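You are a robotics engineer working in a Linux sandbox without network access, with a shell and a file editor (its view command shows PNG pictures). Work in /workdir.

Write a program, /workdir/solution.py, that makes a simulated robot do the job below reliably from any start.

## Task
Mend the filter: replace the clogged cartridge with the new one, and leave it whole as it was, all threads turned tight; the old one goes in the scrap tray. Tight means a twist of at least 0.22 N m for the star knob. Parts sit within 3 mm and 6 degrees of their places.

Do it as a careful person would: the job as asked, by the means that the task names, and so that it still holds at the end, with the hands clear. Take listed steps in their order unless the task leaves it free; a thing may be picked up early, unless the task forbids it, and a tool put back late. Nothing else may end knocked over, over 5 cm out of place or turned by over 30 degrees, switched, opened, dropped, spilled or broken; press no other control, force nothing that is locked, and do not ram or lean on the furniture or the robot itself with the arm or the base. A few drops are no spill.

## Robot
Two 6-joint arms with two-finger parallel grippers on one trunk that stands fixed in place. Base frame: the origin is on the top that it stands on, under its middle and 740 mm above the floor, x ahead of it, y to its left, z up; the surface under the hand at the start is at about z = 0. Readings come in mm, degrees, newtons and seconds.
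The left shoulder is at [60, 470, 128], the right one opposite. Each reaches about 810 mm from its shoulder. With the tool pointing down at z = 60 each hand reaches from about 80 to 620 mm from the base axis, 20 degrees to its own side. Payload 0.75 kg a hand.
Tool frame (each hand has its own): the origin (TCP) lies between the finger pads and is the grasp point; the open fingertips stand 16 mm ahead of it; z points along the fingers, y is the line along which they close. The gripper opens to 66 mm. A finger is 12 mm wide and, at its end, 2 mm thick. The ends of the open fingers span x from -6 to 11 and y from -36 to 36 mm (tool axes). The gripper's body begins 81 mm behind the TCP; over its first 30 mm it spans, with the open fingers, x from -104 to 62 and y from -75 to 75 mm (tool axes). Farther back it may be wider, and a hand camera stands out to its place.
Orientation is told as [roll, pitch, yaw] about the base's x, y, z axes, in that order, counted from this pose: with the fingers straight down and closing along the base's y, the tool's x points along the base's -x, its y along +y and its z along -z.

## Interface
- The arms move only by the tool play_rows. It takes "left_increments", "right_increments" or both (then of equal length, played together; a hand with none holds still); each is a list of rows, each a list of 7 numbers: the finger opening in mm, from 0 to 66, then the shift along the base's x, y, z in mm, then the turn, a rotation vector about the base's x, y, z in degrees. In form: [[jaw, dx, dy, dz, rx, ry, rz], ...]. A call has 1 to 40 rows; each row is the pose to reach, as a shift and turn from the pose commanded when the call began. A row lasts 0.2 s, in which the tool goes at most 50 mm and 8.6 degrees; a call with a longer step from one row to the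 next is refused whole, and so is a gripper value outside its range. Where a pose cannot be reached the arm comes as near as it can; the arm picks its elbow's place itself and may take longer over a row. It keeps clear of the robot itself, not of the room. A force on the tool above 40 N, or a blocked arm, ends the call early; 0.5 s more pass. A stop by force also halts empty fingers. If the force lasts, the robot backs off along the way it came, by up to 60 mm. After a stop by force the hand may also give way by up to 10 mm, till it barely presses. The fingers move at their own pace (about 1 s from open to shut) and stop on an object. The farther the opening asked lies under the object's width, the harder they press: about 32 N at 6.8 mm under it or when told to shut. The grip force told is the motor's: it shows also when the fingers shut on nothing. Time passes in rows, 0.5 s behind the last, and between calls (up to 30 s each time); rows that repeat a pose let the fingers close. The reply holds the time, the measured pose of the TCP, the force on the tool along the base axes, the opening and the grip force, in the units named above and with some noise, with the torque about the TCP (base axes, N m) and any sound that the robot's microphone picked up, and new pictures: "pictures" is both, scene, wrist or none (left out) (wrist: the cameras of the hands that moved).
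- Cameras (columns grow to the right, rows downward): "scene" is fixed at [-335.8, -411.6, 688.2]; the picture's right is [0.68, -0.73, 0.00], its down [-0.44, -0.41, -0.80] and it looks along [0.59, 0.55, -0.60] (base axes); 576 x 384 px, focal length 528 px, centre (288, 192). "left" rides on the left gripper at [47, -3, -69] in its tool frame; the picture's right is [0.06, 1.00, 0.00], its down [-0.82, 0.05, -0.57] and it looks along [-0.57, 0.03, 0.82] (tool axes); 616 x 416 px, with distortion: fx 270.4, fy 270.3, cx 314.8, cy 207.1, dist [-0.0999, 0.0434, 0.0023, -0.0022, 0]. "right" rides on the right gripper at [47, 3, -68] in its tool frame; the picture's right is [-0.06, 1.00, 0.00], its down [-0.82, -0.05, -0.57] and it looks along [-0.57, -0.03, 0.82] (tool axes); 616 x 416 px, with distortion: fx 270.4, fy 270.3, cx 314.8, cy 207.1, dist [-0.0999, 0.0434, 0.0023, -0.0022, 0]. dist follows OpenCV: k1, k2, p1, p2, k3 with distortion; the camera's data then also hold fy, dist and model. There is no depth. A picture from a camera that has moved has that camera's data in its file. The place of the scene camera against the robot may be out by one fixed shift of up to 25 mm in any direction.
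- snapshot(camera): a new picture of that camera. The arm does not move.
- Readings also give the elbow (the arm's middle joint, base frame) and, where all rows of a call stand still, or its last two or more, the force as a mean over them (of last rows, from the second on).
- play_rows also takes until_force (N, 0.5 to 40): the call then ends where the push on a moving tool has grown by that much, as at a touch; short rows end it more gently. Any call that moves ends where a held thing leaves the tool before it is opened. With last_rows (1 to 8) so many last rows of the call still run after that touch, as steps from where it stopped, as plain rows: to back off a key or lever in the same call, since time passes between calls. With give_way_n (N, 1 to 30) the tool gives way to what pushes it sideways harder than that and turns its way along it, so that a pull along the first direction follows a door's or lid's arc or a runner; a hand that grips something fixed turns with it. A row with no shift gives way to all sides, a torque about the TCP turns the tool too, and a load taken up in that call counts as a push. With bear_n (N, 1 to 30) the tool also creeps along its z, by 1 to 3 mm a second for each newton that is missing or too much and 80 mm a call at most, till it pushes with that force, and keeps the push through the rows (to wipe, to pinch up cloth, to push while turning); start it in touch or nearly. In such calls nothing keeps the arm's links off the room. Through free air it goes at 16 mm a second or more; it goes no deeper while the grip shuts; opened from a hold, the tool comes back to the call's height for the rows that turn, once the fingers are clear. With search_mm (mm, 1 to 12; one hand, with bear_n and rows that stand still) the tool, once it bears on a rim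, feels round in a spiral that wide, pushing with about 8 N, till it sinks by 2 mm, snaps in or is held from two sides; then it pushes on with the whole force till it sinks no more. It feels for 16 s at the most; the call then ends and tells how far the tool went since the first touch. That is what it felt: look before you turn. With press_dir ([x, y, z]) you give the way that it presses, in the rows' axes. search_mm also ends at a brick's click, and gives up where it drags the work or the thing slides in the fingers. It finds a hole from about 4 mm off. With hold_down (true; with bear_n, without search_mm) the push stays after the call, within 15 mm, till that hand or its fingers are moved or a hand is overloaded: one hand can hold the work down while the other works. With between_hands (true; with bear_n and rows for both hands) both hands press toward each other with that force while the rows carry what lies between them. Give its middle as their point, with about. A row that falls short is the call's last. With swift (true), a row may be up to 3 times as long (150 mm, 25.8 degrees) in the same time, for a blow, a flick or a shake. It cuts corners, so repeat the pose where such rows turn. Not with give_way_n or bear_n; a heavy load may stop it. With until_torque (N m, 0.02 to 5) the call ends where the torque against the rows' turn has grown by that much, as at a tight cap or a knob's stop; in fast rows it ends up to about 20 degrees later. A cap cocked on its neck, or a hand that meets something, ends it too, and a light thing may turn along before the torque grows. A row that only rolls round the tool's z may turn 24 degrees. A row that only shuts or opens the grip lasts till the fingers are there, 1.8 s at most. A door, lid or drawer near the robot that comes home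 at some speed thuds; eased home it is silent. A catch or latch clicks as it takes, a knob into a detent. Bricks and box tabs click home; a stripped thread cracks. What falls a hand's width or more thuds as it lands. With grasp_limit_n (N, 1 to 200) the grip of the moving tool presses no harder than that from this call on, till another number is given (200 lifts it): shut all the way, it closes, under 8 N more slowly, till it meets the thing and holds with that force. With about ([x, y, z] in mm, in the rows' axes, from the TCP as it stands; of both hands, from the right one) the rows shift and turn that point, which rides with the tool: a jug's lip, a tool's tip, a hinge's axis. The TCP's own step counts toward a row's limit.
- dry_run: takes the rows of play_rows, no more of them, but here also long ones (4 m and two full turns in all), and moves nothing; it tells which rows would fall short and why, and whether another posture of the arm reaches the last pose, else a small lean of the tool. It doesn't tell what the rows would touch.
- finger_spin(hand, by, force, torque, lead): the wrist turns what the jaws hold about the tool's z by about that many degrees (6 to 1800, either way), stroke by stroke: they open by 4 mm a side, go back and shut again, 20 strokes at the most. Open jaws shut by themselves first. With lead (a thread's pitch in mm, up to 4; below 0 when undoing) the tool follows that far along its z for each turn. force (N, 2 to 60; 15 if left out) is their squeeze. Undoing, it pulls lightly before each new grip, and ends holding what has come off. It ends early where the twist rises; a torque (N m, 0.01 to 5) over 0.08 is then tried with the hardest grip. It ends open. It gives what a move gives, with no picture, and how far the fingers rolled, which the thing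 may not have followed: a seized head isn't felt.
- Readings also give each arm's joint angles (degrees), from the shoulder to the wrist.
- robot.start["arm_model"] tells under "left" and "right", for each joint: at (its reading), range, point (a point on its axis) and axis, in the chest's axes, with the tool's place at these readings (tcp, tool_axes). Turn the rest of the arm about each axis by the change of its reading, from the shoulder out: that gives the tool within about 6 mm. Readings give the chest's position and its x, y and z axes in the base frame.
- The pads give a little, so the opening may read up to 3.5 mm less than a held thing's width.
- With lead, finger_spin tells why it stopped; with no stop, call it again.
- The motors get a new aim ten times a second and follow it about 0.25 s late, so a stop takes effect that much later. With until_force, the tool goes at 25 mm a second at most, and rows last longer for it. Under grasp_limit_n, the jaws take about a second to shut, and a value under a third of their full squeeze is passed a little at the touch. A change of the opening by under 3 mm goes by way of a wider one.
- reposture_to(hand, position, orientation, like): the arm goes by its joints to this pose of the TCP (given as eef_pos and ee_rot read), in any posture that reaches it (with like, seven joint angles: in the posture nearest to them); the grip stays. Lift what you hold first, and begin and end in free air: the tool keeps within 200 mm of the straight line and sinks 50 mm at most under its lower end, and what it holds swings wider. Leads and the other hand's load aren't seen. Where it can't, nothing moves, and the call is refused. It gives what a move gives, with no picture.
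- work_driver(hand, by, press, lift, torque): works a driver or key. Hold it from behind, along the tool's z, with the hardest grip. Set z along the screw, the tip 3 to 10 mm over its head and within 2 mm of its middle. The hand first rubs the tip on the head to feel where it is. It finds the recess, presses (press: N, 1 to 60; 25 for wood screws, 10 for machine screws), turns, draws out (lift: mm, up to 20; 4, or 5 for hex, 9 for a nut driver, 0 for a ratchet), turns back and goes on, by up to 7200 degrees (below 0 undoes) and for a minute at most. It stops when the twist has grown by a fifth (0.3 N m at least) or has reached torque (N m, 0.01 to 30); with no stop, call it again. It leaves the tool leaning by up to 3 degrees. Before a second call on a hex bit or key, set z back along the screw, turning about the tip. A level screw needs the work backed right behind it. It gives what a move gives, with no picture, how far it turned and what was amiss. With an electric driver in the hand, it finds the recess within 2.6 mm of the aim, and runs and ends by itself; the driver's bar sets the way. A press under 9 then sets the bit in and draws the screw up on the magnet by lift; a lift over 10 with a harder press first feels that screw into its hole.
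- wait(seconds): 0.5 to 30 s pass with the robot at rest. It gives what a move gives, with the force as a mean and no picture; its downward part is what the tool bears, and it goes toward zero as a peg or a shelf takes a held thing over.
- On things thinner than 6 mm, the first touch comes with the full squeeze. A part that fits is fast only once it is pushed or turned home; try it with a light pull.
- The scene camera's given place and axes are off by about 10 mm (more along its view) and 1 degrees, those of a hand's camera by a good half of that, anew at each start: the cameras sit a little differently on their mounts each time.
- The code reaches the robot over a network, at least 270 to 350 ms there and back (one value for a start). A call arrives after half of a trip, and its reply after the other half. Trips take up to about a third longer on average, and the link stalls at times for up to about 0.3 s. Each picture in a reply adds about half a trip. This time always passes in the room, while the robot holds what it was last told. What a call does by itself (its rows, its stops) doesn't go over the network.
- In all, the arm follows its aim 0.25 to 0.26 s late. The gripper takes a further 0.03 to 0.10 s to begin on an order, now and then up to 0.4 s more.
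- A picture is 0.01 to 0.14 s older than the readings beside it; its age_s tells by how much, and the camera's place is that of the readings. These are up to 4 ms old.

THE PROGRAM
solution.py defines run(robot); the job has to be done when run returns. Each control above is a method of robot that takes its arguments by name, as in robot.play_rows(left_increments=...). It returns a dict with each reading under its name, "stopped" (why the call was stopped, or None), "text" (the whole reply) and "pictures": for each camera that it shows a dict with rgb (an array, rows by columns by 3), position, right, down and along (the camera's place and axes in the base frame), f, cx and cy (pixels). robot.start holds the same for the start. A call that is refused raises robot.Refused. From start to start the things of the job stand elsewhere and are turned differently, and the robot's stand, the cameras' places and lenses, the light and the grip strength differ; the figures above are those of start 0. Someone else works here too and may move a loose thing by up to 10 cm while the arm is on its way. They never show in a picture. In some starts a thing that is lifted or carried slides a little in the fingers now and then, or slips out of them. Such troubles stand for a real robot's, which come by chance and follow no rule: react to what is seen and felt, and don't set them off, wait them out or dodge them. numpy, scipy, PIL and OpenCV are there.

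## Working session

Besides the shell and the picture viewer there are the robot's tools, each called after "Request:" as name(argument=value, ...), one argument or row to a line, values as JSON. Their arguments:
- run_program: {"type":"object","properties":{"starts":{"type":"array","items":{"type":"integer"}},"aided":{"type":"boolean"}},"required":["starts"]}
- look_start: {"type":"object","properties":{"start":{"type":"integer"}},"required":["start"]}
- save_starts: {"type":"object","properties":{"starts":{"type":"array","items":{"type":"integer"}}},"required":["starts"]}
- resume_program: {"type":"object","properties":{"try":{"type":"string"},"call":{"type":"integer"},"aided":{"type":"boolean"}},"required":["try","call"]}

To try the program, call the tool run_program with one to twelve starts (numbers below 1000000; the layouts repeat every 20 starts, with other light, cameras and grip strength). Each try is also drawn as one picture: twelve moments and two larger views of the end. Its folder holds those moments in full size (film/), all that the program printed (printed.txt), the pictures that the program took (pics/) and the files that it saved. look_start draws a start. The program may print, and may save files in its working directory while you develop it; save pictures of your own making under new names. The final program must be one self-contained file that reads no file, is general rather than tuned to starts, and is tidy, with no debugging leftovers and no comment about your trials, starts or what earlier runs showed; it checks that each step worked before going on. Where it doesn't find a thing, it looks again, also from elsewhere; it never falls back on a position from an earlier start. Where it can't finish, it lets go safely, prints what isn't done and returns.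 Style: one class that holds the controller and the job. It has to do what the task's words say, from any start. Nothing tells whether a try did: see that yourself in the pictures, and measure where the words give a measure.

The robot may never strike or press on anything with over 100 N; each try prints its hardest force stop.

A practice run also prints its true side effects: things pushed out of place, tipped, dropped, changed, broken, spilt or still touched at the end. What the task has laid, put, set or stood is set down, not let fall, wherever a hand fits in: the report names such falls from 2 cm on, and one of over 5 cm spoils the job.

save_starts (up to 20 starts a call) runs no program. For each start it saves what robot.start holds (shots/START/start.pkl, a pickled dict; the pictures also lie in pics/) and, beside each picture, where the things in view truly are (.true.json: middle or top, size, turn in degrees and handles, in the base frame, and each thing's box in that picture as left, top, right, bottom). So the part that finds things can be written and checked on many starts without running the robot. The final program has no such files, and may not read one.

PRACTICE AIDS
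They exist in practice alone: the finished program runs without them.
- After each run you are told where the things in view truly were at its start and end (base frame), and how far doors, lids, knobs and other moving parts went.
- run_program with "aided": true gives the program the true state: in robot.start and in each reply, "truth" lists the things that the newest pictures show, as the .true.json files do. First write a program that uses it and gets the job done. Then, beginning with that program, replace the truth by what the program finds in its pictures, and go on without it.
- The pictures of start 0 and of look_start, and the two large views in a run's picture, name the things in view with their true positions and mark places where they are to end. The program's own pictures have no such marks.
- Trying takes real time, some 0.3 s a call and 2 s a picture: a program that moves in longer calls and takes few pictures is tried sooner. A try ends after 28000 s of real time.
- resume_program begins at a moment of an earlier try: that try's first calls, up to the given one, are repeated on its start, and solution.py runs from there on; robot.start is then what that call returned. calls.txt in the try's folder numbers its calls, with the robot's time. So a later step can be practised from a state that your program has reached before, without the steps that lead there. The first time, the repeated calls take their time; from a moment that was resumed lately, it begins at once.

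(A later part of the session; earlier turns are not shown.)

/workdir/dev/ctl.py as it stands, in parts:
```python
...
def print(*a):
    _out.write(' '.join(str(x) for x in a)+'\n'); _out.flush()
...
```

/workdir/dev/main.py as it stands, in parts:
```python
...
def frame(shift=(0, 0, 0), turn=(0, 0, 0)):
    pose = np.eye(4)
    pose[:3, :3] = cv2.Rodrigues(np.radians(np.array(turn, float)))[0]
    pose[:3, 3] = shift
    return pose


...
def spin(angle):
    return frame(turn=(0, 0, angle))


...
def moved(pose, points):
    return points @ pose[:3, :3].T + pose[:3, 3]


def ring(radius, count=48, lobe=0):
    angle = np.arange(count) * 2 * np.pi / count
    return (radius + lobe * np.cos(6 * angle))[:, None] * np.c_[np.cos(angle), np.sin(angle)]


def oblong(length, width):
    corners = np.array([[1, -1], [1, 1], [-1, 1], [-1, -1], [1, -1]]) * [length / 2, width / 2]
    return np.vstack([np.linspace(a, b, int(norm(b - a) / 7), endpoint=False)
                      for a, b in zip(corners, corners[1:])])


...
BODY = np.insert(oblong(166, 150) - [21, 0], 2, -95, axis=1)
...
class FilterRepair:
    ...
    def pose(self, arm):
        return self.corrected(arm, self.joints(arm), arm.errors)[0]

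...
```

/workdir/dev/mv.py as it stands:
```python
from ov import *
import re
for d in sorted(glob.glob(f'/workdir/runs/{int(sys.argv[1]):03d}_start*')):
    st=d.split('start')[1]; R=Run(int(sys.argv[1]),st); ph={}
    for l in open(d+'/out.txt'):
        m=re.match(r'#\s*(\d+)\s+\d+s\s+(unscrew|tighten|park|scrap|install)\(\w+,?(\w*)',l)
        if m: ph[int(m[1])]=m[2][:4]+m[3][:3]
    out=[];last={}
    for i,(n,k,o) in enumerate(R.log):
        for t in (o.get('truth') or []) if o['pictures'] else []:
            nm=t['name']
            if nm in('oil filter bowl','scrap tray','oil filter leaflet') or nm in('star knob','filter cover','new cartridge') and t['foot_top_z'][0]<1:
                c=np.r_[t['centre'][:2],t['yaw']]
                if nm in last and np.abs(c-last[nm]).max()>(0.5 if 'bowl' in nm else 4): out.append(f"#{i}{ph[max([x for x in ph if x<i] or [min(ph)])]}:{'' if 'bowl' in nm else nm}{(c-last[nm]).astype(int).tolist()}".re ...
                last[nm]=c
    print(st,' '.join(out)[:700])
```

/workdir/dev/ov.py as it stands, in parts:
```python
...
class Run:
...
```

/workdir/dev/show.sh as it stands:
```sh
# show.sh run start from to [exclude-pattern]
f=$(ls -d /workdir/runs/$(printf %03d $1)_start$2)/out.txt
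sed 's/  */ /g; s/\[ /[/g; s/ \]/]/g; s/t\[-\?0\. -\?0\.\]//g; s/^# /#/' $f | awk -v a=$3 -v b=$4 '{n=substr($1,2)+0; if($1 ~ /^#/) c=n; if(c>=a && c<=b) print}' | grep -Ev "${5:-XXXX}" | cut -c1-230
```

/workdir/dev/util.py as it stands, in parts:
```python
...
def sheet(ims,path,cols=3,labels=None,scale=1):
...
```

```bash
cd /workdir/dev; grep -n "RAISED" ../runs/024_start1/out.txt | sed -n 1,40p | cut -c1-120 | grep -v "park\|pick_up\|scrap\|install"; sh show.sh 24 1 555 600 "rest\(|nudge|set_jaws" | sed 's/  */ /g' | cut -c1-200 | head -50
```

```text
149:# 116   279s     set_jaws RAISED RuntimeError it is not between the fingers
358:# 255   620s     set_jaws RAISED RuntimeError it is not between the fingers
435:# 307   746s         go RAISED RuntimeError the left arm was stopped: stopped in row 8 (left hand): the held thing l
436:# 307   746s       set_right RAISED RuntimeError the left arm was stopped: stopped in row 8 (left hand): the held th
670:# 465  1141s     set_jaws RAISED RuntimeError it is not between the fingers
805:# 552  1329s     go RAISED RuntimeError the right arm was stopped: stopped in row 13 (right hand): the held thing le
880:# 589  1527s       find RAISED LookupError the cover is not to be found
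916:# 608  1608s         go RAISED RuntimeError the left arm was stopped: out of reach
917:# 608  1608s       find RAISED RuntimeError the left arm was stopped: out of reach
1001:# 649  1811s       find RAISED LookupError the cover is not to be found
1023:# 660  1848s         go RAISED RuntimeError the right arm was stopped: out of reach
1024:# 660  1848s       find RAISED RuntimeError the right arm was stopped: out of reach
1042:# 669  1866s         go RAISED RuntimeError the right arm was stopped: out of reach
1043:# 669  1866s       find RAISED RuntimeError the right arm was stopped: out of reach
1061:# 678  1884s         go RAISED RuntimeError the right arm was stopped: out of reach
1062:# 678  1884s       find RAISED RuntimeError the right arm was stopped: out of reach
1080:# 687  1902s         go RAISED RuntimeError the right arm was stopped: out of reach
1081:# 687  1902s       find RAISED RuntimeError the right arm was stopped: out of reach
1099:# 696  1920s         go RAISED RuntimeError the right arm was stopped: out of reach
1100:# 696  1920s       find RAISED RuntimeError the right arm was stopped: out of reach
#555 1334s go(right,[273. -309.2 152.3]t[0.5 -0.3]b-149) -> [273.8 -309.2 152.2]t[0.6 -0.2]b-149 F[0.4 0.9 -2.5] Tz -0.01 w 65.7
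#556 1337s go(right,[273. -309.2 205.]t[0.5 -0.3]b-149) -> [273.5 -309. 205.5]t[0.6 -0.2]b-150 F[0.3 -0.7 -2.9] Tz -0.01 w 65.7
#557 1338s install(right,cover)
#557 1338s in_filter(right,cover)
#557 1338s find(right,filter,filter)
#558 1342s go(right,[241.5 -69.1 205.]b-114) -> [242.3 -70.4 204.2]t[-0. 0.2]b-114 F[-2.6 -5.4 -2.7] Tz -0.05 w 65.7
#559 1342s search(filter,[249.8 -50.8 0.]b0,120) -> (0.32,[249.4 -50.5 -0.2]t[0. 0.5]b0) TRUE [240. -50. 78.]
#559 1342s search(filter,[249.8 -50.8 0.]b0,120) -> (0.67,[249.4 -50.7 0.1]t[0.4 0.]b-180) TRUE [240. -50. 78.]
#559 1342s search(cover,[249.9 -50.7 77.1]t[0.4 0.]b-180,10) -> (0.25,[245.1 -59.8 76.2]t[0. 0.1]b2) TRUE [265. -387. 33.]
#559 1342s locate_rod((new cartridge)) -> 0.66 [249.6 -50.4 -0.]b-180 TRUE [240. -50. 78.]
#559 1342s pick_up(right,cover)
#559 1342s find(right,cover)
#560 1348s go(right,[237. -336.9 205.]b-143) -> [236.2 -336.1 205.7]t[0.2 0.2]b-143 F[2.4 2.2 1.9] Tz -0.01 w 65.7
#561 1348s search(cover,[273. -309.8 0.]t[0.6 -0.4]b-149,120) -> (0.07,[271.7 -188.3 0.]b-0) TRUE [265. -387. 33.]
#561 1348s search(cover,[273. -309.8 0.]t[0.6 -0.4]b-149,120) -> (0.37,[273. -388.3 -2.4]t[0.1 -0.3]b-74) TRUE [265. -387. 33.]
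#561 1348s search(cover,[273. -309.8 0.]t[0.6 -0.4]b-149,120) -> (0.36,[302.7 -399.6 -5.5]t[-0.2 0.1]b153) TRUE [265. -387. 33.]
#562 1348s search(cover,[190. -260. 0.]b0,400) -> (0.17,[-143.5 -81.2 -0.4]t[0.1 -0.]b-0) TRUE [265. -387. 33.]
#563 1357s go(right,[236.2 -336.1 250.]t[0.2 0.2]b-143) -> [236.5 -335.6 250.8]t[-0. -0.1]b-143 F[-1.5 -2.6 -2.9] Tz 0.01 w 65.7
#564 1360s go(right,[145.1 -322.7 300.]b-120) -> [145.1 -323. 301.7]t[-0.2 -0.2]b-120 F[0.8 0.1 -2.4] Tz 0.00 w 65.7
#565 1360s search(cover,[175.1 -270.7 0.]b60,200) -> (0.12,[106.6 -135.3 -0.1]b0) TRUE [265. -387. 33.]
#565 1360s search(cover,[175.1 -270.7 0.]b60,200) -> (0.37,[272.9 -386.4 -1.4]t[0.2 0.2]b34) TRUE [265. -387. 33.]
#565 1360s search(cover,[175.1 -270.7 0.]b60,200) -> (0.33,[297.8 -418.9 3.1]t[0.2 -0.2]b143) TRUE [265. -387. 33.]
#566 1374s go(right,[337.2 -309.9 300.]b-150) -> [337. -310.3 301.]t[0.1 -0.]b-150 F[-5. -1.2 -2.9] Tz -0.01 w 65.7
#567 1374s search(cover,[389.2 -279.9 0.]b30,200) -> (0.20,[452. -300.1 0.3]t[0.3 -0.]b-3) TRUE [265. -387. 33.]
#567 1374s search(cover,[389.2 -279.9 0.]b30,200) -> (0.00,[285.1 -387. -1.5]t[-0.1 -0.]b-171) TRUE [265. -387. 33.]
#567 1374s search(cover,[389.2 -279.9 0.]b30,200) -> (0.38,[578. -72.8 1.2]t[0.2 -0.1]b-21) TRUE [265. -387. 33.]
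#568 1388s go(right,[227.5 -440.4 300.]b-170) -> [227.7 -440.9 299.9]t[-0.1 0.1]b-170 F[3.2 0.6 2.3] Tz 0.01 w 65.7
#569 1388s search(cover,[286.6 -430. 0.]b10,200) -> (0.17,[451.4 -304. -0.3]t[-0.1 -0.1]b-0) TRUE [265. -387. 33.]
#569 1388s search(cover,[286.6 -430. 0.]b10,200) -> (0.42,[271.5 -390.8 -1.2]t[0.1 -0.2]b-80) TRUE [265. -387. 33.]
#569 1388s search(cover,[286.6 -430. 0.]b10,200) -> (0.44,[306.8 -388.3 -4.8]t[-0.1 -0.]b-167) TRUE [265. -387. 33.]
#570 1400s go(right,[249.8 -407.1 300.]b-162) -> [250.7 -406.7 301.8]t[-0.4 -0.1]b-162 F[-3.4 -1.1 -2.5] Tz -0.02 w 65.7
#571 1400s search(cover,[306.8 -388.3 0.]t[-0.1 -0.]b-167,200) -> (0.15,[454. -269.4 1.2]t[-0.2 0.2]b1) TRUE [265. -387. 33.]
#571 1400s search(cover,[306.8 -388.3 0.]t[-0.1 -0.]b-167,200) -> (0.42,[271.6 -390. -1.5]t[0.2 -0.4]b-66) TRUE [265. -387. 33.]
#571 1400s search(cover,[306.8 -388.3 0.]t[-0.1 -0.]b-167,200) -> (0.41,[415.5 -283.9 -0.5]t[-0.3 -0.]b2) TRUE [265. -387. 33.]
#572 1413s go(right,[219.1 -409.8 300.]b-159) -> [218.8 -409.3 300.3]t[0.2 -0.1]b-159 F[2.2 1.1 2.] Tz 0.01 w 65.7
#573 1413s search(cover,[271.6 -390. 0.]t[0.2 -0.4]b-66,200) -> (0.00,[273.7 -389. -0.2]t[0.2 0.1]b-67) TRUE [265. -387. 33.]
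#573 1413s search(cover,[271.6 -390. 0.]t[0.2 -0.4]b-66,200) -> (0.00,[271.7 -390.5 -1.3]t[0. -0.3]b-97) TRUE [265. -387. 33.]
#573 1413s search(cover,[271.6 -390. 0.]t[0.2 -0.4]b-66,200) -> (0.42,[305.9 -397.2 -3.6]t[-0.1 -0.]b176) TRUE [265. -387. 33.]
#574 1425s go(right,[248.3 -414.2 300.]b-164) -> [249.1 -414.2 301.6]t[-0.6 0.1]b-164 F[-2.3 -1. -2.5] Tz -0.01 w 65.7
#575 1425s search(cover,[305.9 -397.2 0.]t[-0.1 -0.]b176,200) -> (0.16,[454.3 -268.2 0.7]t[-0. 0.2]b-0) TRUE [265. -387. 33.]
#575 1425s search(cover,[305.9 -397.2 0.]t[-0.1 -0.]b176,200) -> (0.41,[271.6 -390.1 -1.1]t[0.3 -0.3]b-59) TRUE [265. -387. 33.]
#575 1425s search(cover,[305.9 -397.2 0.]t[-0.1 -0.]b176,200) -> (0.43,[413.9 -295. 2.1]t[-0.3 -0.]b0) TRUE [265. -387. 33.]
#576 1440s go(right,[169.5 -169.2 300.]b-110) -> [170. -169.3 300.6]t[0.3 0.]b-110 F[-0.8 -4.1 -3.7] Tz 0.01 w 65.7
#577 1440s search(cover,[190.1 -112.8 0.]b70,200) -> (0.18,[113.6 48.5 0.3]t[-0.1 -0.]b-0) TRUE [265. -387. 33.]
#577 1440s search(cover,[190.1 -112.8 0.]b70,200) -> (0.21,[5.3 7.9 0.6]t[0.2 0.1]b-92) TRUE [265. -387. 33.]
#577 1440s search(cover,[190.1 -112.8 0.]b70,200) -> (0.42,[239.8 70.7 1.4]t[-0. 0.1]b126) TRUE [265. -387. 33.]
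#578 1454s go(right,[204.4 -35.8 300.]b-108) -> [205.7 -37.2 297.7]t[-0.2 0.1]b-108 F[-2.1 -7.1 -6.3] Tz 0.00 w 65.7
#579 1454s search(cover,[239.8 70.7 0.]t[-0. 0.1]b126,200) -> (0.10,[226.2 146.6 1.2]t[-0. -0.1]b0) TRUE [265. -387. 33.]
#579 1454s search(cover,[239.8 70.7 0.]t[-0. 0.1]b126,200) -> (0.19,[167.2 254.5 -0.6]b-94) TRUE [265. -387. 33.]
#579 1454s search(cover,[239.8 70.7 0.]t[-0. 0.1]b126,200) -> (0.38,[229.7 226.8 -2.8]t[-0.4 -0.3]b36) TRUE [265. -387. 33.]
```

```bash
cd /workdir/dev; cat show.sh; OMP_NUM_THREADS=1 python mv.py 24
```

```text
# show.sh run start from to [exclude-pattern]
f=$(ls -d /workdir/runs/$(printf %03d $1)_start$2)/out.txt
sed 's/  */ /g; s/\[ /[/g; s/ \]/]/g; s/t\[-\?0\. -\?0\.\]//g; s/^# /#/' $f | awk -v a=$3 -v b=$4 '{n=substr($1,2)+0; if($1 ~ /^#/) c=n; if(c>=a && c<=b) print}' | grep -Ev "${5:-XXXX}" | cut -c1-230
1 #151parkkno:star knob[23,-266,28] #179parkkno:star knob[-15,23,37] #223parkcov:star knob[-37,120,57] #473instnew:new cartridge[92,-17,-154] #503instnew:new cartridge[-2,16,263] #559instcov:filter cover[-10,105,2] #559instcov:star knob[-3,66,-1]
2 #152parkkno:star knob[-42,-75,181] #179parkkno:star knob[37,-27,-157] #217parkcov:star knob[-53,136,0] #301instnew:new cartridge[141,-108,33] #301instnew:star knob[4,-4,7]
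3 #160parkkno:star knob[-76,36,-68] #195parkcov:star knob[-25,114,52] #211parkcov:star knob[-14,26,-10] #240scraclo:filter cover[38,-70,-15] #377instkno:star knob[1,-91,29]
4 #166parkkno:star knob[-60,66,-66] #210parkkno:star knob[3,-1,117] #254parkkno:star knob[-2,1,124] #258parkkno:star knob[-43,70,-8] #293parkkno:star knob[10,64,95] #322parkkno:star knob[-15,10,-15] #351parkcov:star knob[47,-139,-6] #521instnew:new cartridge[92,-58,48] #549instnew:new cartridge[-1,56,27]
5 #170parkkno:star knob[-22,-46,-268] #196parkkno:star knob[14,9,89] #227parkkno:star knob[-11,-12,-30] #283scraclo:star knob[-56,87,-6] #414instnew:new cartridge[11,-59,-76] #443instnew:new cartridge[36,-22,199] #474instnew:new cartridge[-65,9,3] #474instnew:oil filter leaflet[-52,71,-10] #542instcov:filter cover[-135,208,58]
6 #177parkkno:star knob[-96,-31,-25] #262parkkno:star knob[9,-6,287] #305parkkno:star knob[-8,5,-59] #309parkkno:star knob[-26,75,-2] #343parkkno:star knob[39,-119,-22] #372parkkno:star knob[-9,15,-30] #398parkcov:star knob[3,26,33] #445scraclo:[0,3,1] #507instnew:new cartridge[368,-269,38] #507instnew:star knob[-6,-3,-9] #543instnew:new cartridge[-154,-10,-292]
7 #192parkcov:filter cover[36,-45,-15] #221scraclo:filter cover[9,90,19]
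8 #125parkkno:oil filter leaflet[21,-10,6] #131parkkno:star knob[-38,70,5] #165parkkno:star knob[-69,-47,118] #193parkkno:star knob[-20,4,149] #220parkkno:star knob[32,-17,-164] #256parkcov:star knob[-12,56,43] #395instnew:new cartridge[188,-243,-191] #430instnew:new cartridge[-121,197,48] #557instnew:new cartridge[113,-202,-47]
```

```bash
cd /workdir/dev; grep -n "RAISED" ../runs/024_start5/out.txt | cut -c1-120 | tail -3;  sh show.sh 24 5 510 542 "rest\(|nudge|set_jaws|go\(|align" | sed 's/  */ /g' | cut -c1-200 | head -30; echo; sh show.sh 24 8 108 126 "rest\(|nudge|set_jaws|align" | sed 's/  */ /g' | cut -c1-200 | head -30
```

```text
571:# 406  1016s     set_jaws RAISED RuntimeError it is not between the fingers
572:# 406  1016s   install RAISED RuntimeError it is not between the fingers
744:# 519  1284s   install RAISED RuntimeError the filter is not where it was
#511 1267s search(cover,[342.4 -515.4 0.5]t[0.3 0.2]b-0,10) -> (0.72,[342.5 -515.6 0.6]t[0.3 0.3]b0) TRUE [340. -523. 33.]
#514 1272s check_hold(right) -> [342.7 -515.9 48.4]t[0.2 0.1]b-9 TRUE [340. -524. 81.] sc 0.63 hold [0.4 -0.1 64.7]t[0.1 -0.1]b-180 F[0.5 0. -4.6]
#518 1284s check_hold(right) -> [133.5 -45.2 177.1]t[0.2 -0.1]b80 TRUE [139. -49. 210.] sc 0.60 hold [0.4 -0.1 64.6]t[0.1 -0.1]b-180 F[-1.5 -6.8 -5.6]
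#519 1284s locate_rod((new cartridge)) -> 0.13 [133.9 -46.4 -0.4]b2 TRUE [140. -50. 78.]
#519 1284s install RAISED RuntimeError the filter is not where it was
#519 1284s recover(right)
#520 1286s ease(right) -> [133.7 -44.7 242.2]t[0.2 -0.2]b-100 F[0.3 2.2 0.7] Tz 0.02 w 38.5
#521 1288s free_spot(right) -> [203.7 -310. 0.]b48
#524 1296s lower(right,[203.9 -309.8 64.6]t[0. -0.1]b-132,50)
#533 1312s ease(right) -> [204.1 -309.6 64.3]t[-0.1 -0.3]b-132 F[-0.6 -0.3 1.1] Tz 0.00 w 38.2
#540 1324s install(right,cover)
#540 1324s in_filter(right,cover)
#540 1324s find(right,filter,filter)
#542 1328s search(filter,[133.9 -46.4 0.]b2,120) -> (0.32,[134. -45.8 -1.1]t[0. 0.2]b1) TRUE [140. -50. 78.]
#542 1328s search(filter,[133.9 -46.4 0.]b2,120) -> (0.66,[133.9 -46.7 0.5]t[0.2 0.6]b1) TRUE [140. -50. 78.]
#542 1328s search(cover,[134.2 -45.9 77.5]t[0.2 0.6]b1,10) -> (0.26,[130.8 -56.6 77.6]t[-0.1 -0.3]b0) TRUE [205. -315. 33.]
#542 1328s locate_rod((new cartridge)) -> 0.63 [133.9 -46.1 0.1]b1 TRUE [140. -50. 78.]
#542 1328s pick_up(right,cover)
#542 1328s find(right,cover)

#108 243s search(new cartridge,[170.8 -264.1 0.]t[-0.3 0.1]b0,125) -> (0.73,[170.9 -264. -0.3]t[-0.3 0.1]b0) TRUE [164. -265. 45.]
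#108 243s free_spot(right) -> [294.9 -457.4 0.]b3
#109 253s go(right,[192. -2.6 204.4]t[1. 1.9]b-106) -> [193.1 -1.7 202.7]t[0.9 2.1]b-106 F[-1.8 -7.9 -3.7] Tz -0.02 w 37.1
#110 256s go(right,[233.6 -130.2 204.4]t[1.4 1.6]b-117) -> [234.1 -129.2 204.5]t[1.7 1.7]b-117 F[2.8 6.1 2.4] Tz 0.01 w 37.1
#111 258s go(right,[237.4 -141.9 76.4]t[1.4 1.6]b-118) -> [237.9 -140.9 76.]t[1.6 1.5]b-118 F[0.3 1.2 2.3] Tz -0.01 w 37.1
#112 260s go(right,[252.6 -188.3 76.4]t[1.6 1.5]b-124) -> [254. -188.2 75.6]t[1.6 1.6]b-124 F[3.9 4.6 -0.3] Tz 0.06 w 37.1
#113 263s go(right,[256.4 -199.9 204.4]t[1.6 1.4]b-126) -> [257. -199.4 205.]t[1.6 1.6]b-126 F[-0.6 0.9 -4.5] Tz 0.01 w 37.1
#114 266s go(right,[298. -327.6 204.4]t[2. 0.7]b-149) -> [299.4 -326. 204.]t[2.1 0.5]b-149 F[5. 3.4 1.] Tz -0.01 w 37.1
#115 268s go(right,[301.8 -339.2 76.4]t[2.1 0.6]b-152) -> [303.3 -339. 76.7]t[1.8 0.6]b-151 F[-0.5 1.2 3.8] Tz 0.06 w 37.1
#116 271s go(right,[339.6 -455.2 76.4]t[2.1 -0.4]b-177) -> [340.3 -453.8 76.4]t[2.2 -0.5]b-177 F[-4.2 -0.5 -1.8] Tz -0.01 w 37.1
#117 278s go(right,[339.8 -455. 72.]t[-10.8 50.8]b102) -> [339.5 -454.8 71.9]t[-10.5 50.8]b102 F[1.3 1. 1.3] Tz -0.05 w 37.1
#118 279s park RAISED RuntimeError it is not between the fingers
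#118 279s recover(right)
#119 281s ease(right) -> [338.6 -455.1 70.7]t[-10.4 50.8]b102 F[1.2 0.6 -0.5] Tz -0.04 w 66.0
#121 284s go(right,[338.6 -455.1 110.6]t[-10.4 50.8]b102) -> [338.3 -455.3 107.6]t[-10. 50.9]b102 F[0.4 -0.8 -4.1] Tz 0.11 w 66.0
#122 288s go(right,[338.6 -455.1 205.]t[-10.4 50.8]b102) -> [338.3 -454.1 203.3]t[-10.3 50.8]b102 F[0. 0.2 -2.4] Tz 0.07 w 66.0
#123 289s park(right,knob)
#123 289s pick_up(right,knob)
#123 289s find(right,knob)
#124 296s go(right,[293.7 -457.4 205.]b-177) -> [294.3 -457.6 204.5]b-177 F[4.2 -0.3 0.9] Tz -0.04 w 66.0
#125 296s search(knob,[338.6 -455.1 0.]t[-10.4 50.8]b102,120) -> (0.64,[393.9 -523.6 -2.4]b30) TRUE [410. -519. 15.]
#125 296s search(knob,[338.6 -455.1 0.]t[-10.4 50.8]b102,120) -> (0.72,[401.9 -527.2 -2.5]t[-0.1 0.1]b62) TRUE [410. -519. 15.]
#126 300s go(right,[357.5 -519.8 205.]b170) -> [358.7 -519.5 203.6]t[-0.4 -0.1]b170 F[-4.6 0.3 -2.6] Tz -0.04 w 66.0
```

```bash
cd /workdir/dev; ls ../runs/024_start8/film | head -20; OMP_NUM_THREADS=1 python ov.py 24:8:108,125; python - <<'E'
from ov import *
R=Run(24,8)
for i,(n,k,o) in enumerate(R.log[:130]):
    if o['pictures']:
        t=[t for t in o.get('truth') or [] if 'leaflet' in t['name']]
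        if t: print(i,t[0]['centre'],t[0]['yaw'],end='; ')
print(t)
E
```

```text
00_0s.png
01_51s.png
02_108s.png
03_181s.png
04_258s.png
05_394s.png
06_522s.png
07_641s.png
08_792s.png
09_979s.png
10_1205s.png
11_1476s.png
0 [427.0, -94.0, 133.0] -105.0; 1 [427.0, -94.0, 133.0] -105.0; 4 [427.0, -94.0, 133.0] -105.0; 10 [427.0, -94.0, 133.0] -105.0; 13 [427.0, -94.0, 133.0] -105.0; 15 [427.0, -94.0, 133.0] -105.0; 16 [427.0, -94.0, 133.0] -105.0; 25 [427.0, -94.0, 133.0] -105.0; 28 [427.0, -94.0, 133.0] -105.0; 30 [427.0, -94.0, 133.0] -105.0; 33 [427.0, -94.0, 133.0] -105.0; 36 [427.0, -94.0, 133.0] -105.0; 38 [427.0, -94.0, 133.0] -105.0; 40 [427.0, -94.0, 133.0] -105.0; 42 [427.0, -94.0, 133.0] -105.0; 45 [427.0, -94.0, 133.0] -105.0; 47 [427.0, -94.0, 133.0] -105.0; 50 [427.0, -94.0, 133.0] -105.0; 52 [427.0, -94.0, 133.0] -105.0; 55 [427.0, -94.0, 133.0] -105.0; 60 [427.0, -94.0, 133.0] -105.0; 66 [427.0, -94.0, 133.0] -105.0; 71 [427.0, -94.0, 133.0] -105.0; 76 [427.0, -94.0, 133.0] -105.0; 81 [427.0, -94.0, 133.0] -105.0; 86 [427.0, -94.0, 133.0] -105.0; 91 [427.0, -94.0, 133.0] -105.0; 96 [427.0, -94.0, 133.0] -105.0; 101 [427.0, -94.0, 133.0] -105.0; 106 [427.0, -94.0, 133.0] -105.0; 107 [427.0, -94.0, 133.0] -105.0; 108 [427.0, -94.0, 133.0] -105.0; 125 [448.0, -104.0, 133.0] -99.0; 127 [448.0, -104.0, 133.0] -99.0; [{'name': 'oil filter leaflet', 'centre': [448.0, -104.0, 133.0], 'size': [420.0, 193.0, 265.0], 'yaw': -99.0, 'tilt': 0, 'foot_top_z': [0.0, 265.0]}]
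```

View /workdir/runs/024_start8/film.png

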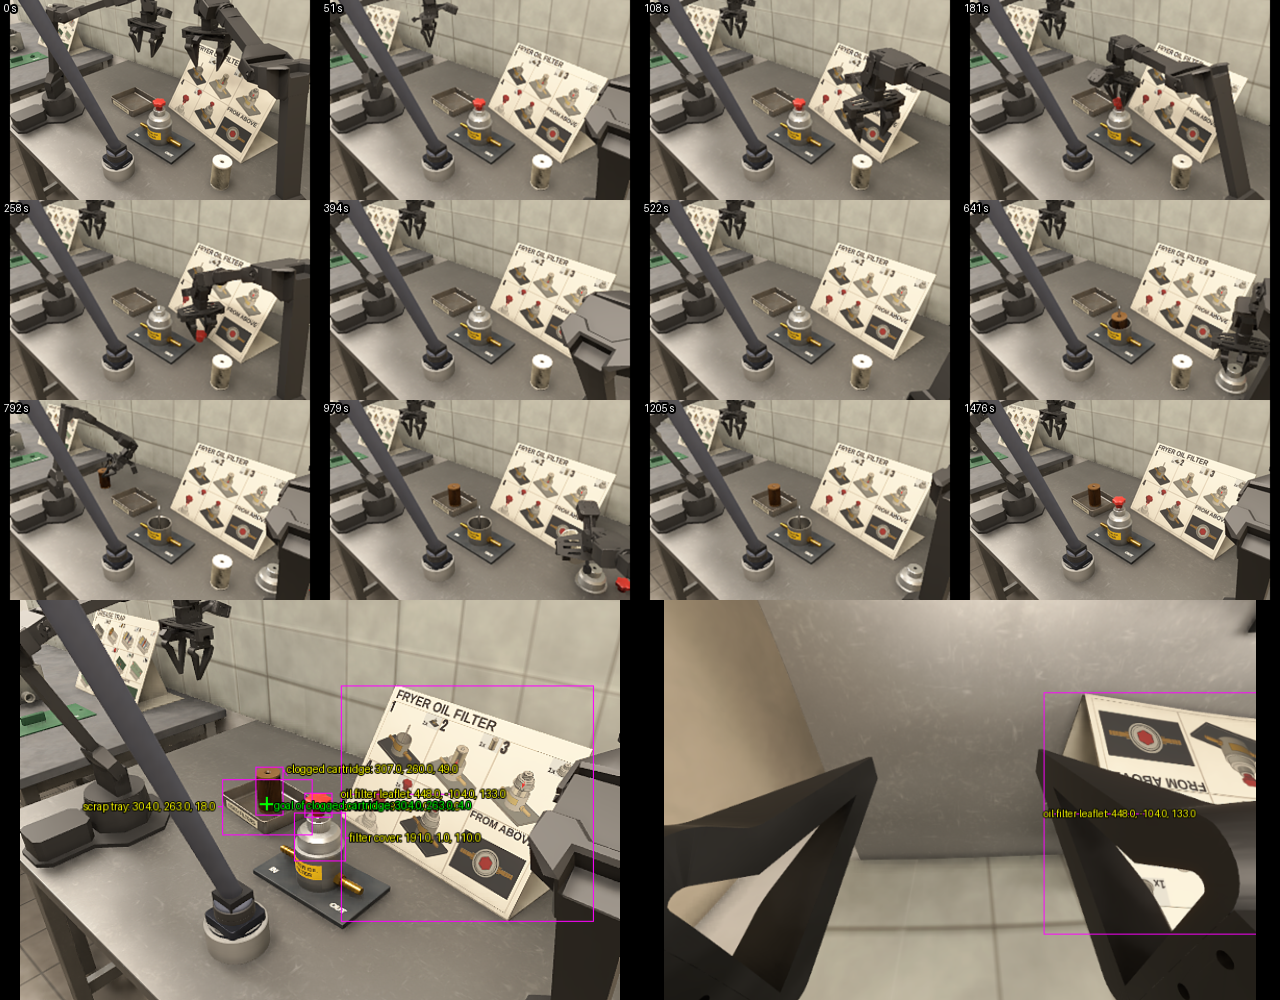

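```bash
cd /workdir/dev; cat > clr.py <<'E'
from ov import *
# least distance of the gripper (body, fingers) and load from the leaflet's board
hand=np.vstack([BODY+[0,0,14],BODY-[0,0,16],BODY*[0.4,0.4,1]-[0,0,80],[[0,s*y,z] for s in(1,-1) for y,z in((20,16),(40,0),(50,-30),(60,-60))]])
for d in sorted(glob.glob(f'/workdir/runs/{int(sys.argv[1]):03d}_start*')):
    st=d.split('start')[1]; R=Run(int(sys.argv[1]),st); j=R.j
    if not R.states: continue
    vars(j).update(R.states[0][1]); T={t['name']:t for t in R.log[0][2]['truth']}
    off=j.where['filter'][:3,3]-[*T['oil filter bowl']['centre'][:2],0]; prev={}; res=[]; lf=None
    for i,(n,k,o) in enumerate(R.log):
        for t in o.get('truth') or []:
            if 'leaflet' in t['name'] and o['pictures']: lf=t
        if n!='play_rows' or lf is None: continue
        board=cKDTree(moved(frame((*lf['centre'][:2],0))@spin(lf['yaw']),np.array([(x,-96+165*s,265*s) for x in range(-210,211,10) for s in np.linspace(0,1,30)])))
        for a in j.arms:
            if a.name+'_increments' in k:
                j.now=o; p=j.pose(a); q=prev.get(a.name,p); prev[a.name]=p; w=o[a.name+'_gripper_width']; pts=hand
                if k[a.name+'_increments'][0][0]==0 and w>38: pts=np.vstack([hand,np.insert(ring(44 if w<45 else 27),2,56 if w<45 else 81,axis=1)])
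                A,B=moved(p,pts)-off,moved(q,pts)-off
                res.append((min(board.query(A*s+B*(1-s))[0].min() for s in np.linspace(0,1,8)),i,p[:3,3].round()))
    res.sort(key=lambda r:r[0]); print(st,' '.join(f'{r[0]:.0f}@#{r[1]}{r[2]}' for r in res[:3]))
E
OMP_NUM_THREADS=1 python clr.py 24; OMP_NUM_THREADS=1 python clr.py 20; cat ../runs/0{17,18,20,24}_start*/out.txt | grep -A1 check_hold | grep "locate_rod" | sed 's/.*locate_rod(\(.*\)) -> \([-0-9.]*\).*/\2 \1/' | sort -n | head -12
```

```text
1 2@#484[ 283. -286.   31.] 2@#486[ 282. -285.   30.] 2@#487[ 283. -285.   80.]
2 123@#119[ 279. -294.   87.] 123@#120[ 279. -294.   87.] 123@#121[ 280. -293.  126.]
3 66@#113[ 300. -312.   78.] 66@#114[ 322. -370.   76.] 79@#115[ 321. -370.  126.]
4 98@#488[  54. -191.   85.] 98@#487[  54. -191.   85.] 98@#486[  54. -194.   86.]
5 1@#439[ 301. -311.   75.] 1@#440[ 301. -311.   75.] 1@#441[ 301. -309.  206.]
6 28@#328[ 249. -390.   83.] 28@#329[ 279. -503.   84.] 34@#499[ 337. -425.  105.]
7 3@#326[322. 327.  82.] 3@#330[324. 328. 132.] 3@#248[316. 355. 204.]
8 2@#116[ 340. -454.   76.] 2@#115[ 303. -339.   77.] 12@#122[ 338. -454.  203.]
44 100@#184[  56. -191.   90.] 100@#183[  56. -191.   90.] 100@#182[  56. -192.   92.]
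45 42@#203[ 230. -222.   80.] 42@#204[ 230. -222.   80.] 42@#205[ 231. -221.  130.]
46 76@#107[ 248. -196.   75.] 76@#108[ 248. -196.   75.] 76@#109[ 248. -195.  206.]
47 85@#134[ 340. -421.  115.] 86@#235[ 203. -176.  117.] 95@#133[ 207. -185.  113.]
48 2@#136[ 273. -298.  113.] 2@#137[ 337. -526.  114.] 26@#105[ 246. -353.   78.]
49 44@#166[ 225. -349.   65.] 44@#167[ 226. -347.  105.] 44@#165[ 224. -349.   65.]
50 82@#139[ 295. -486.   64.] 82@#140[ 296. -485.  104.] 82@#137[ 295. -486.   64.]
51 53@#272[ 346. -433.   31.] 53@#274[ 344. -435.   31.] 53@#119[ 343. -434.   31.]
52 184@#172[ 120. -215.   90.] 184@#173[ 121. -214.   88.] 184@#171[ 120. -215.   97.]
53 73@#266[ 288. -425.   26.] 73@#268[ 285. -426.   26.] 73@#270[ 286. -425.   25.]
0.12 (new cartridge)
0.13 (new cartridge)
0.13 (new cartridge)
0.14 (new cartridge)
0.15 (new cartridge)
0.16 (new cartridge)
0.16 (new cartridge)
0.16 (new cartridge)
0.16 (new cartridge)
0.17 (new cartridge)
0.18 (new cartridge)
0.18 (new cartridge)Traceback (most recent call last):
  File "/workdir/dev/clr.py", line 8, in <module>
    off=j.where['filter'][:3,3]-[*T['oil filter bowl']['centre'][:2],0]; prev={}; res=[]; lf=None
                                  ~^^^^^^^^^^^^^^^^^^^
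KeyError: 'oil filter bowl'
```

```bash
cd /workdir/dev; cat > t20.py <<'E'
from ov import *
ims=[];L=[]
run=int(sys.argv[1])
for d in sorted(glob.glob(f'/workdir/runs/{run:03d}_start*')):
    st=d.split('start')[1]; R=Run(run,st); j=R.j
    if not R.states: continue
    im=np.full((350,640,3),255,np.uint8); P=lambda p:(np.array(p)[...,1::-1]*-.47+[320,330]).astype(np.int32)
    vars(j).update(R.states[0][1])
    for arm,c in zip(j.arms,((150,150,150),(120,190,120))):
        for p in P(arm.clutter.data): cv2.circle(im,tuple(p),2 if arm.side>0 else 1,c,-1)
    T={}
    for nm,k,o in R.log:
        for t in (o.get('truth') or []): T.setdefault(t['name'],t)
    for nm,k,o in R.log:
        if nm=='play_rows':
            for arm in j.arms:
                if f'{arm.name}_increments' in k:
                    j.now=o; p=j.pose(arm)
                    if p[2,3]<150 and len(sys.argv)>2: cv2.polylines(im,[P(moved(p,BODY))],True,(150,150,255),1)
    for nm,t in T.items():
        if 'centre' in t: cv2.polylines(im,[P(moved(frame(t['centre'])@spin(t['yaw']),np.insert(oblong(*t['size'][:2]),2,0,axis=1)))],True,(255,0,0),1)
    ims.append(im);L.append(st)
sheet(ims,'/tmp/a.png',3,L)
E
OMP_NUM_THREADS=1 python t20.py 24
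```

```text
(no output)
```

View /tmp/a.png

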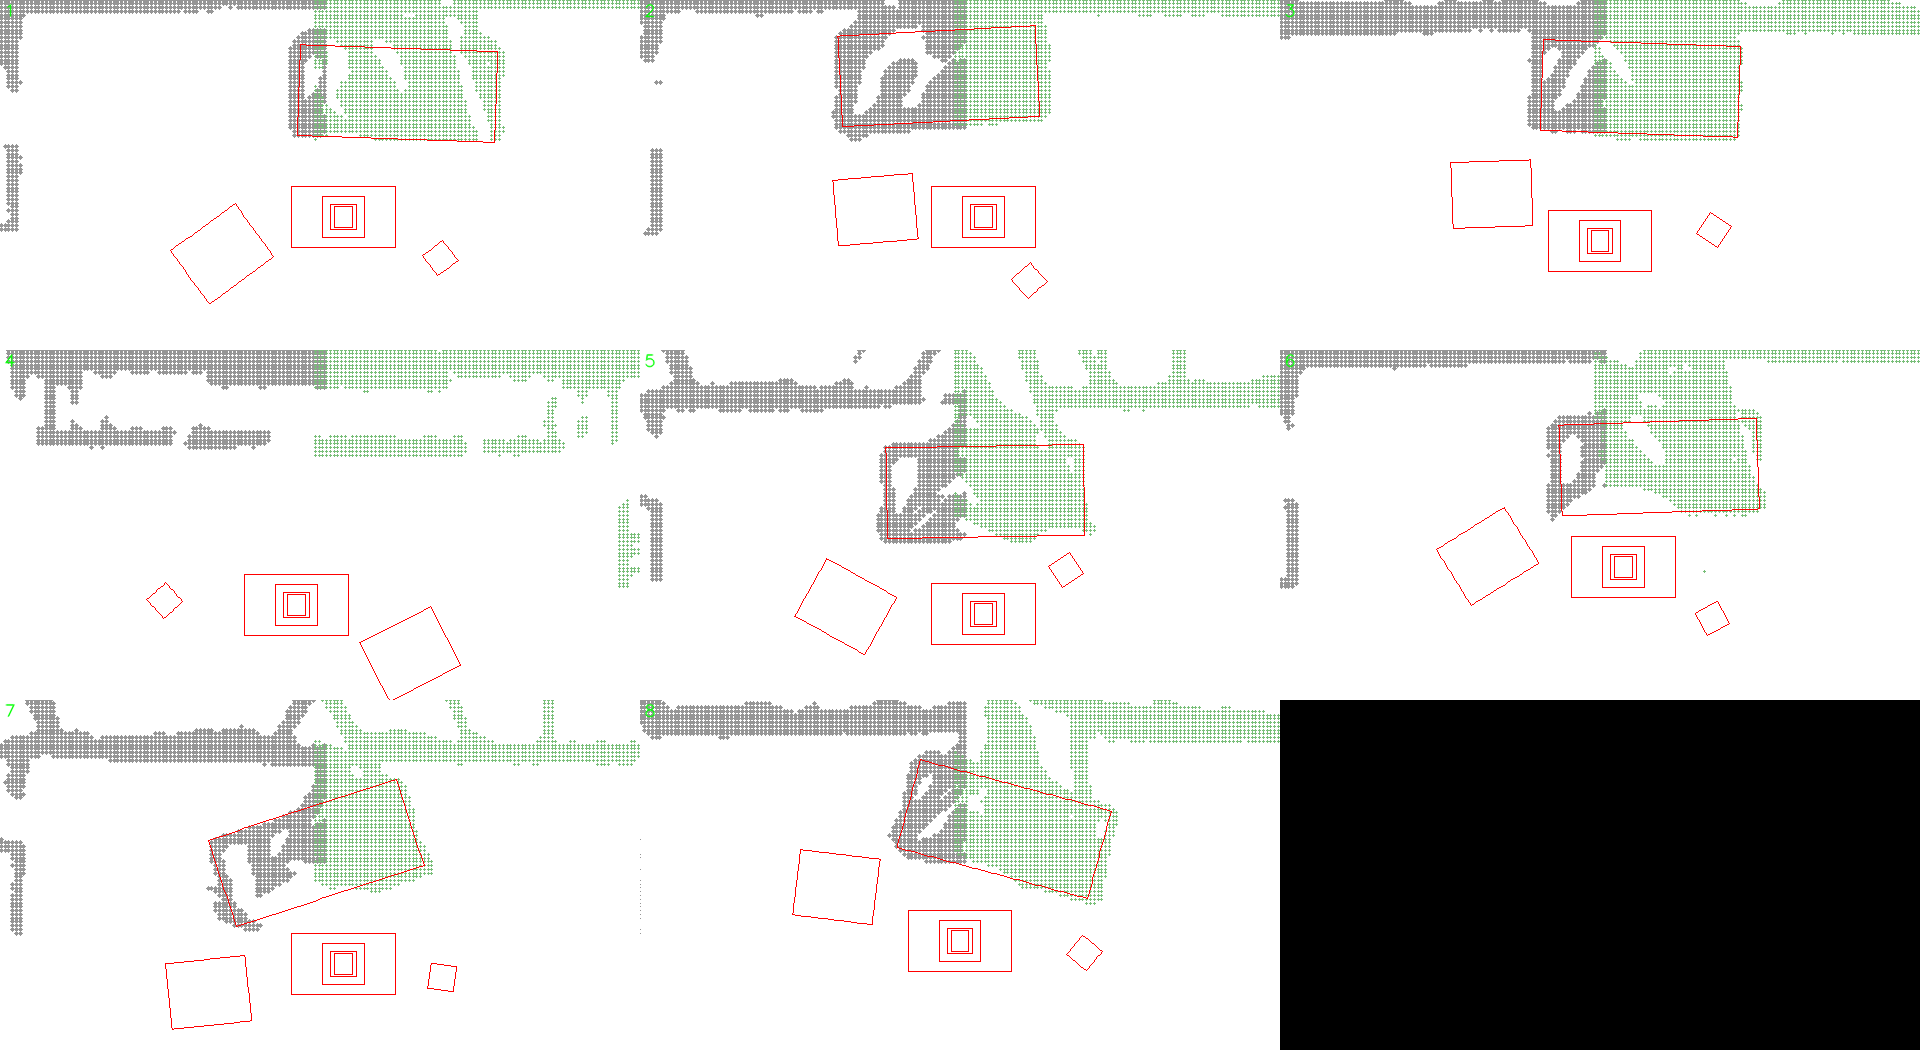

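```bash
cd /workdir/dev; for r in 16 17 18 20; do OMP_NUM_THREADS=1 python mv.py $r | awk 'NF>1' | cut -c1-200; done
```

```text
10 #274instkno:[1,0,0] #306tigh:[-1,0,0]
11 #275instkno:star knob[23,-63,1]
13 #251instkno:star knob[53,-21,6]
21 #224instcov:filter cover[67,-29,3]
25 #166scraclo:[0,3,0] #252instcov:filter cover[-24,-7,-5]
26 #255instkno:star knob[44,-88,14]
27 #147parkcov:star knob[1,-13,-16] #274instkno:star knob[-65,9,-2]
28 #51unsc:[1,-1,0] #191instnew:new cartridge[-53,-7,1] #302tigh:[-1,0,0]
30 #178scraclo:[-1,7,4] #218instnew:new cartridge[58,47,1] #340tigh:[1,-1,-1] #361tigh:[1,0,-1]
32 #185instnew:new cartridge[-55,29,-1] #207instnew:new cartridge[-6,0,7]
33 #255instkno:star knob[-22,-93,-3]
34 #230instcov:filter cover[-66,30,0]
36 #170scraclo:filter cover[3,-20,-4] #244instcov:filter cover[65,-34,1]
38 #257instkno:star knob[22,91,0]
40 #192instnew:new cartridge[-64,-58,3]
45 #267instkno:star knob[-65,24,3]
48 #139parkcov:oil filter leaflet[6,1,2] #229instcov:filter cover[-91,-43,-1]
49 #63unsc:[1,-1,-1]
50 #343tigh:[0,-1,0]
52 #225instcov:filter cover[34,51,-3] #249instcov:filter cover[-16,-68,-7] #268instcov:filter cover[-39,-228,-40] #287instcov:filter cover[-27,-62,-10]
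54 #240instcov:filter cover[-6,-9,3] #244instcov:filter cover[69,2,-7]
```

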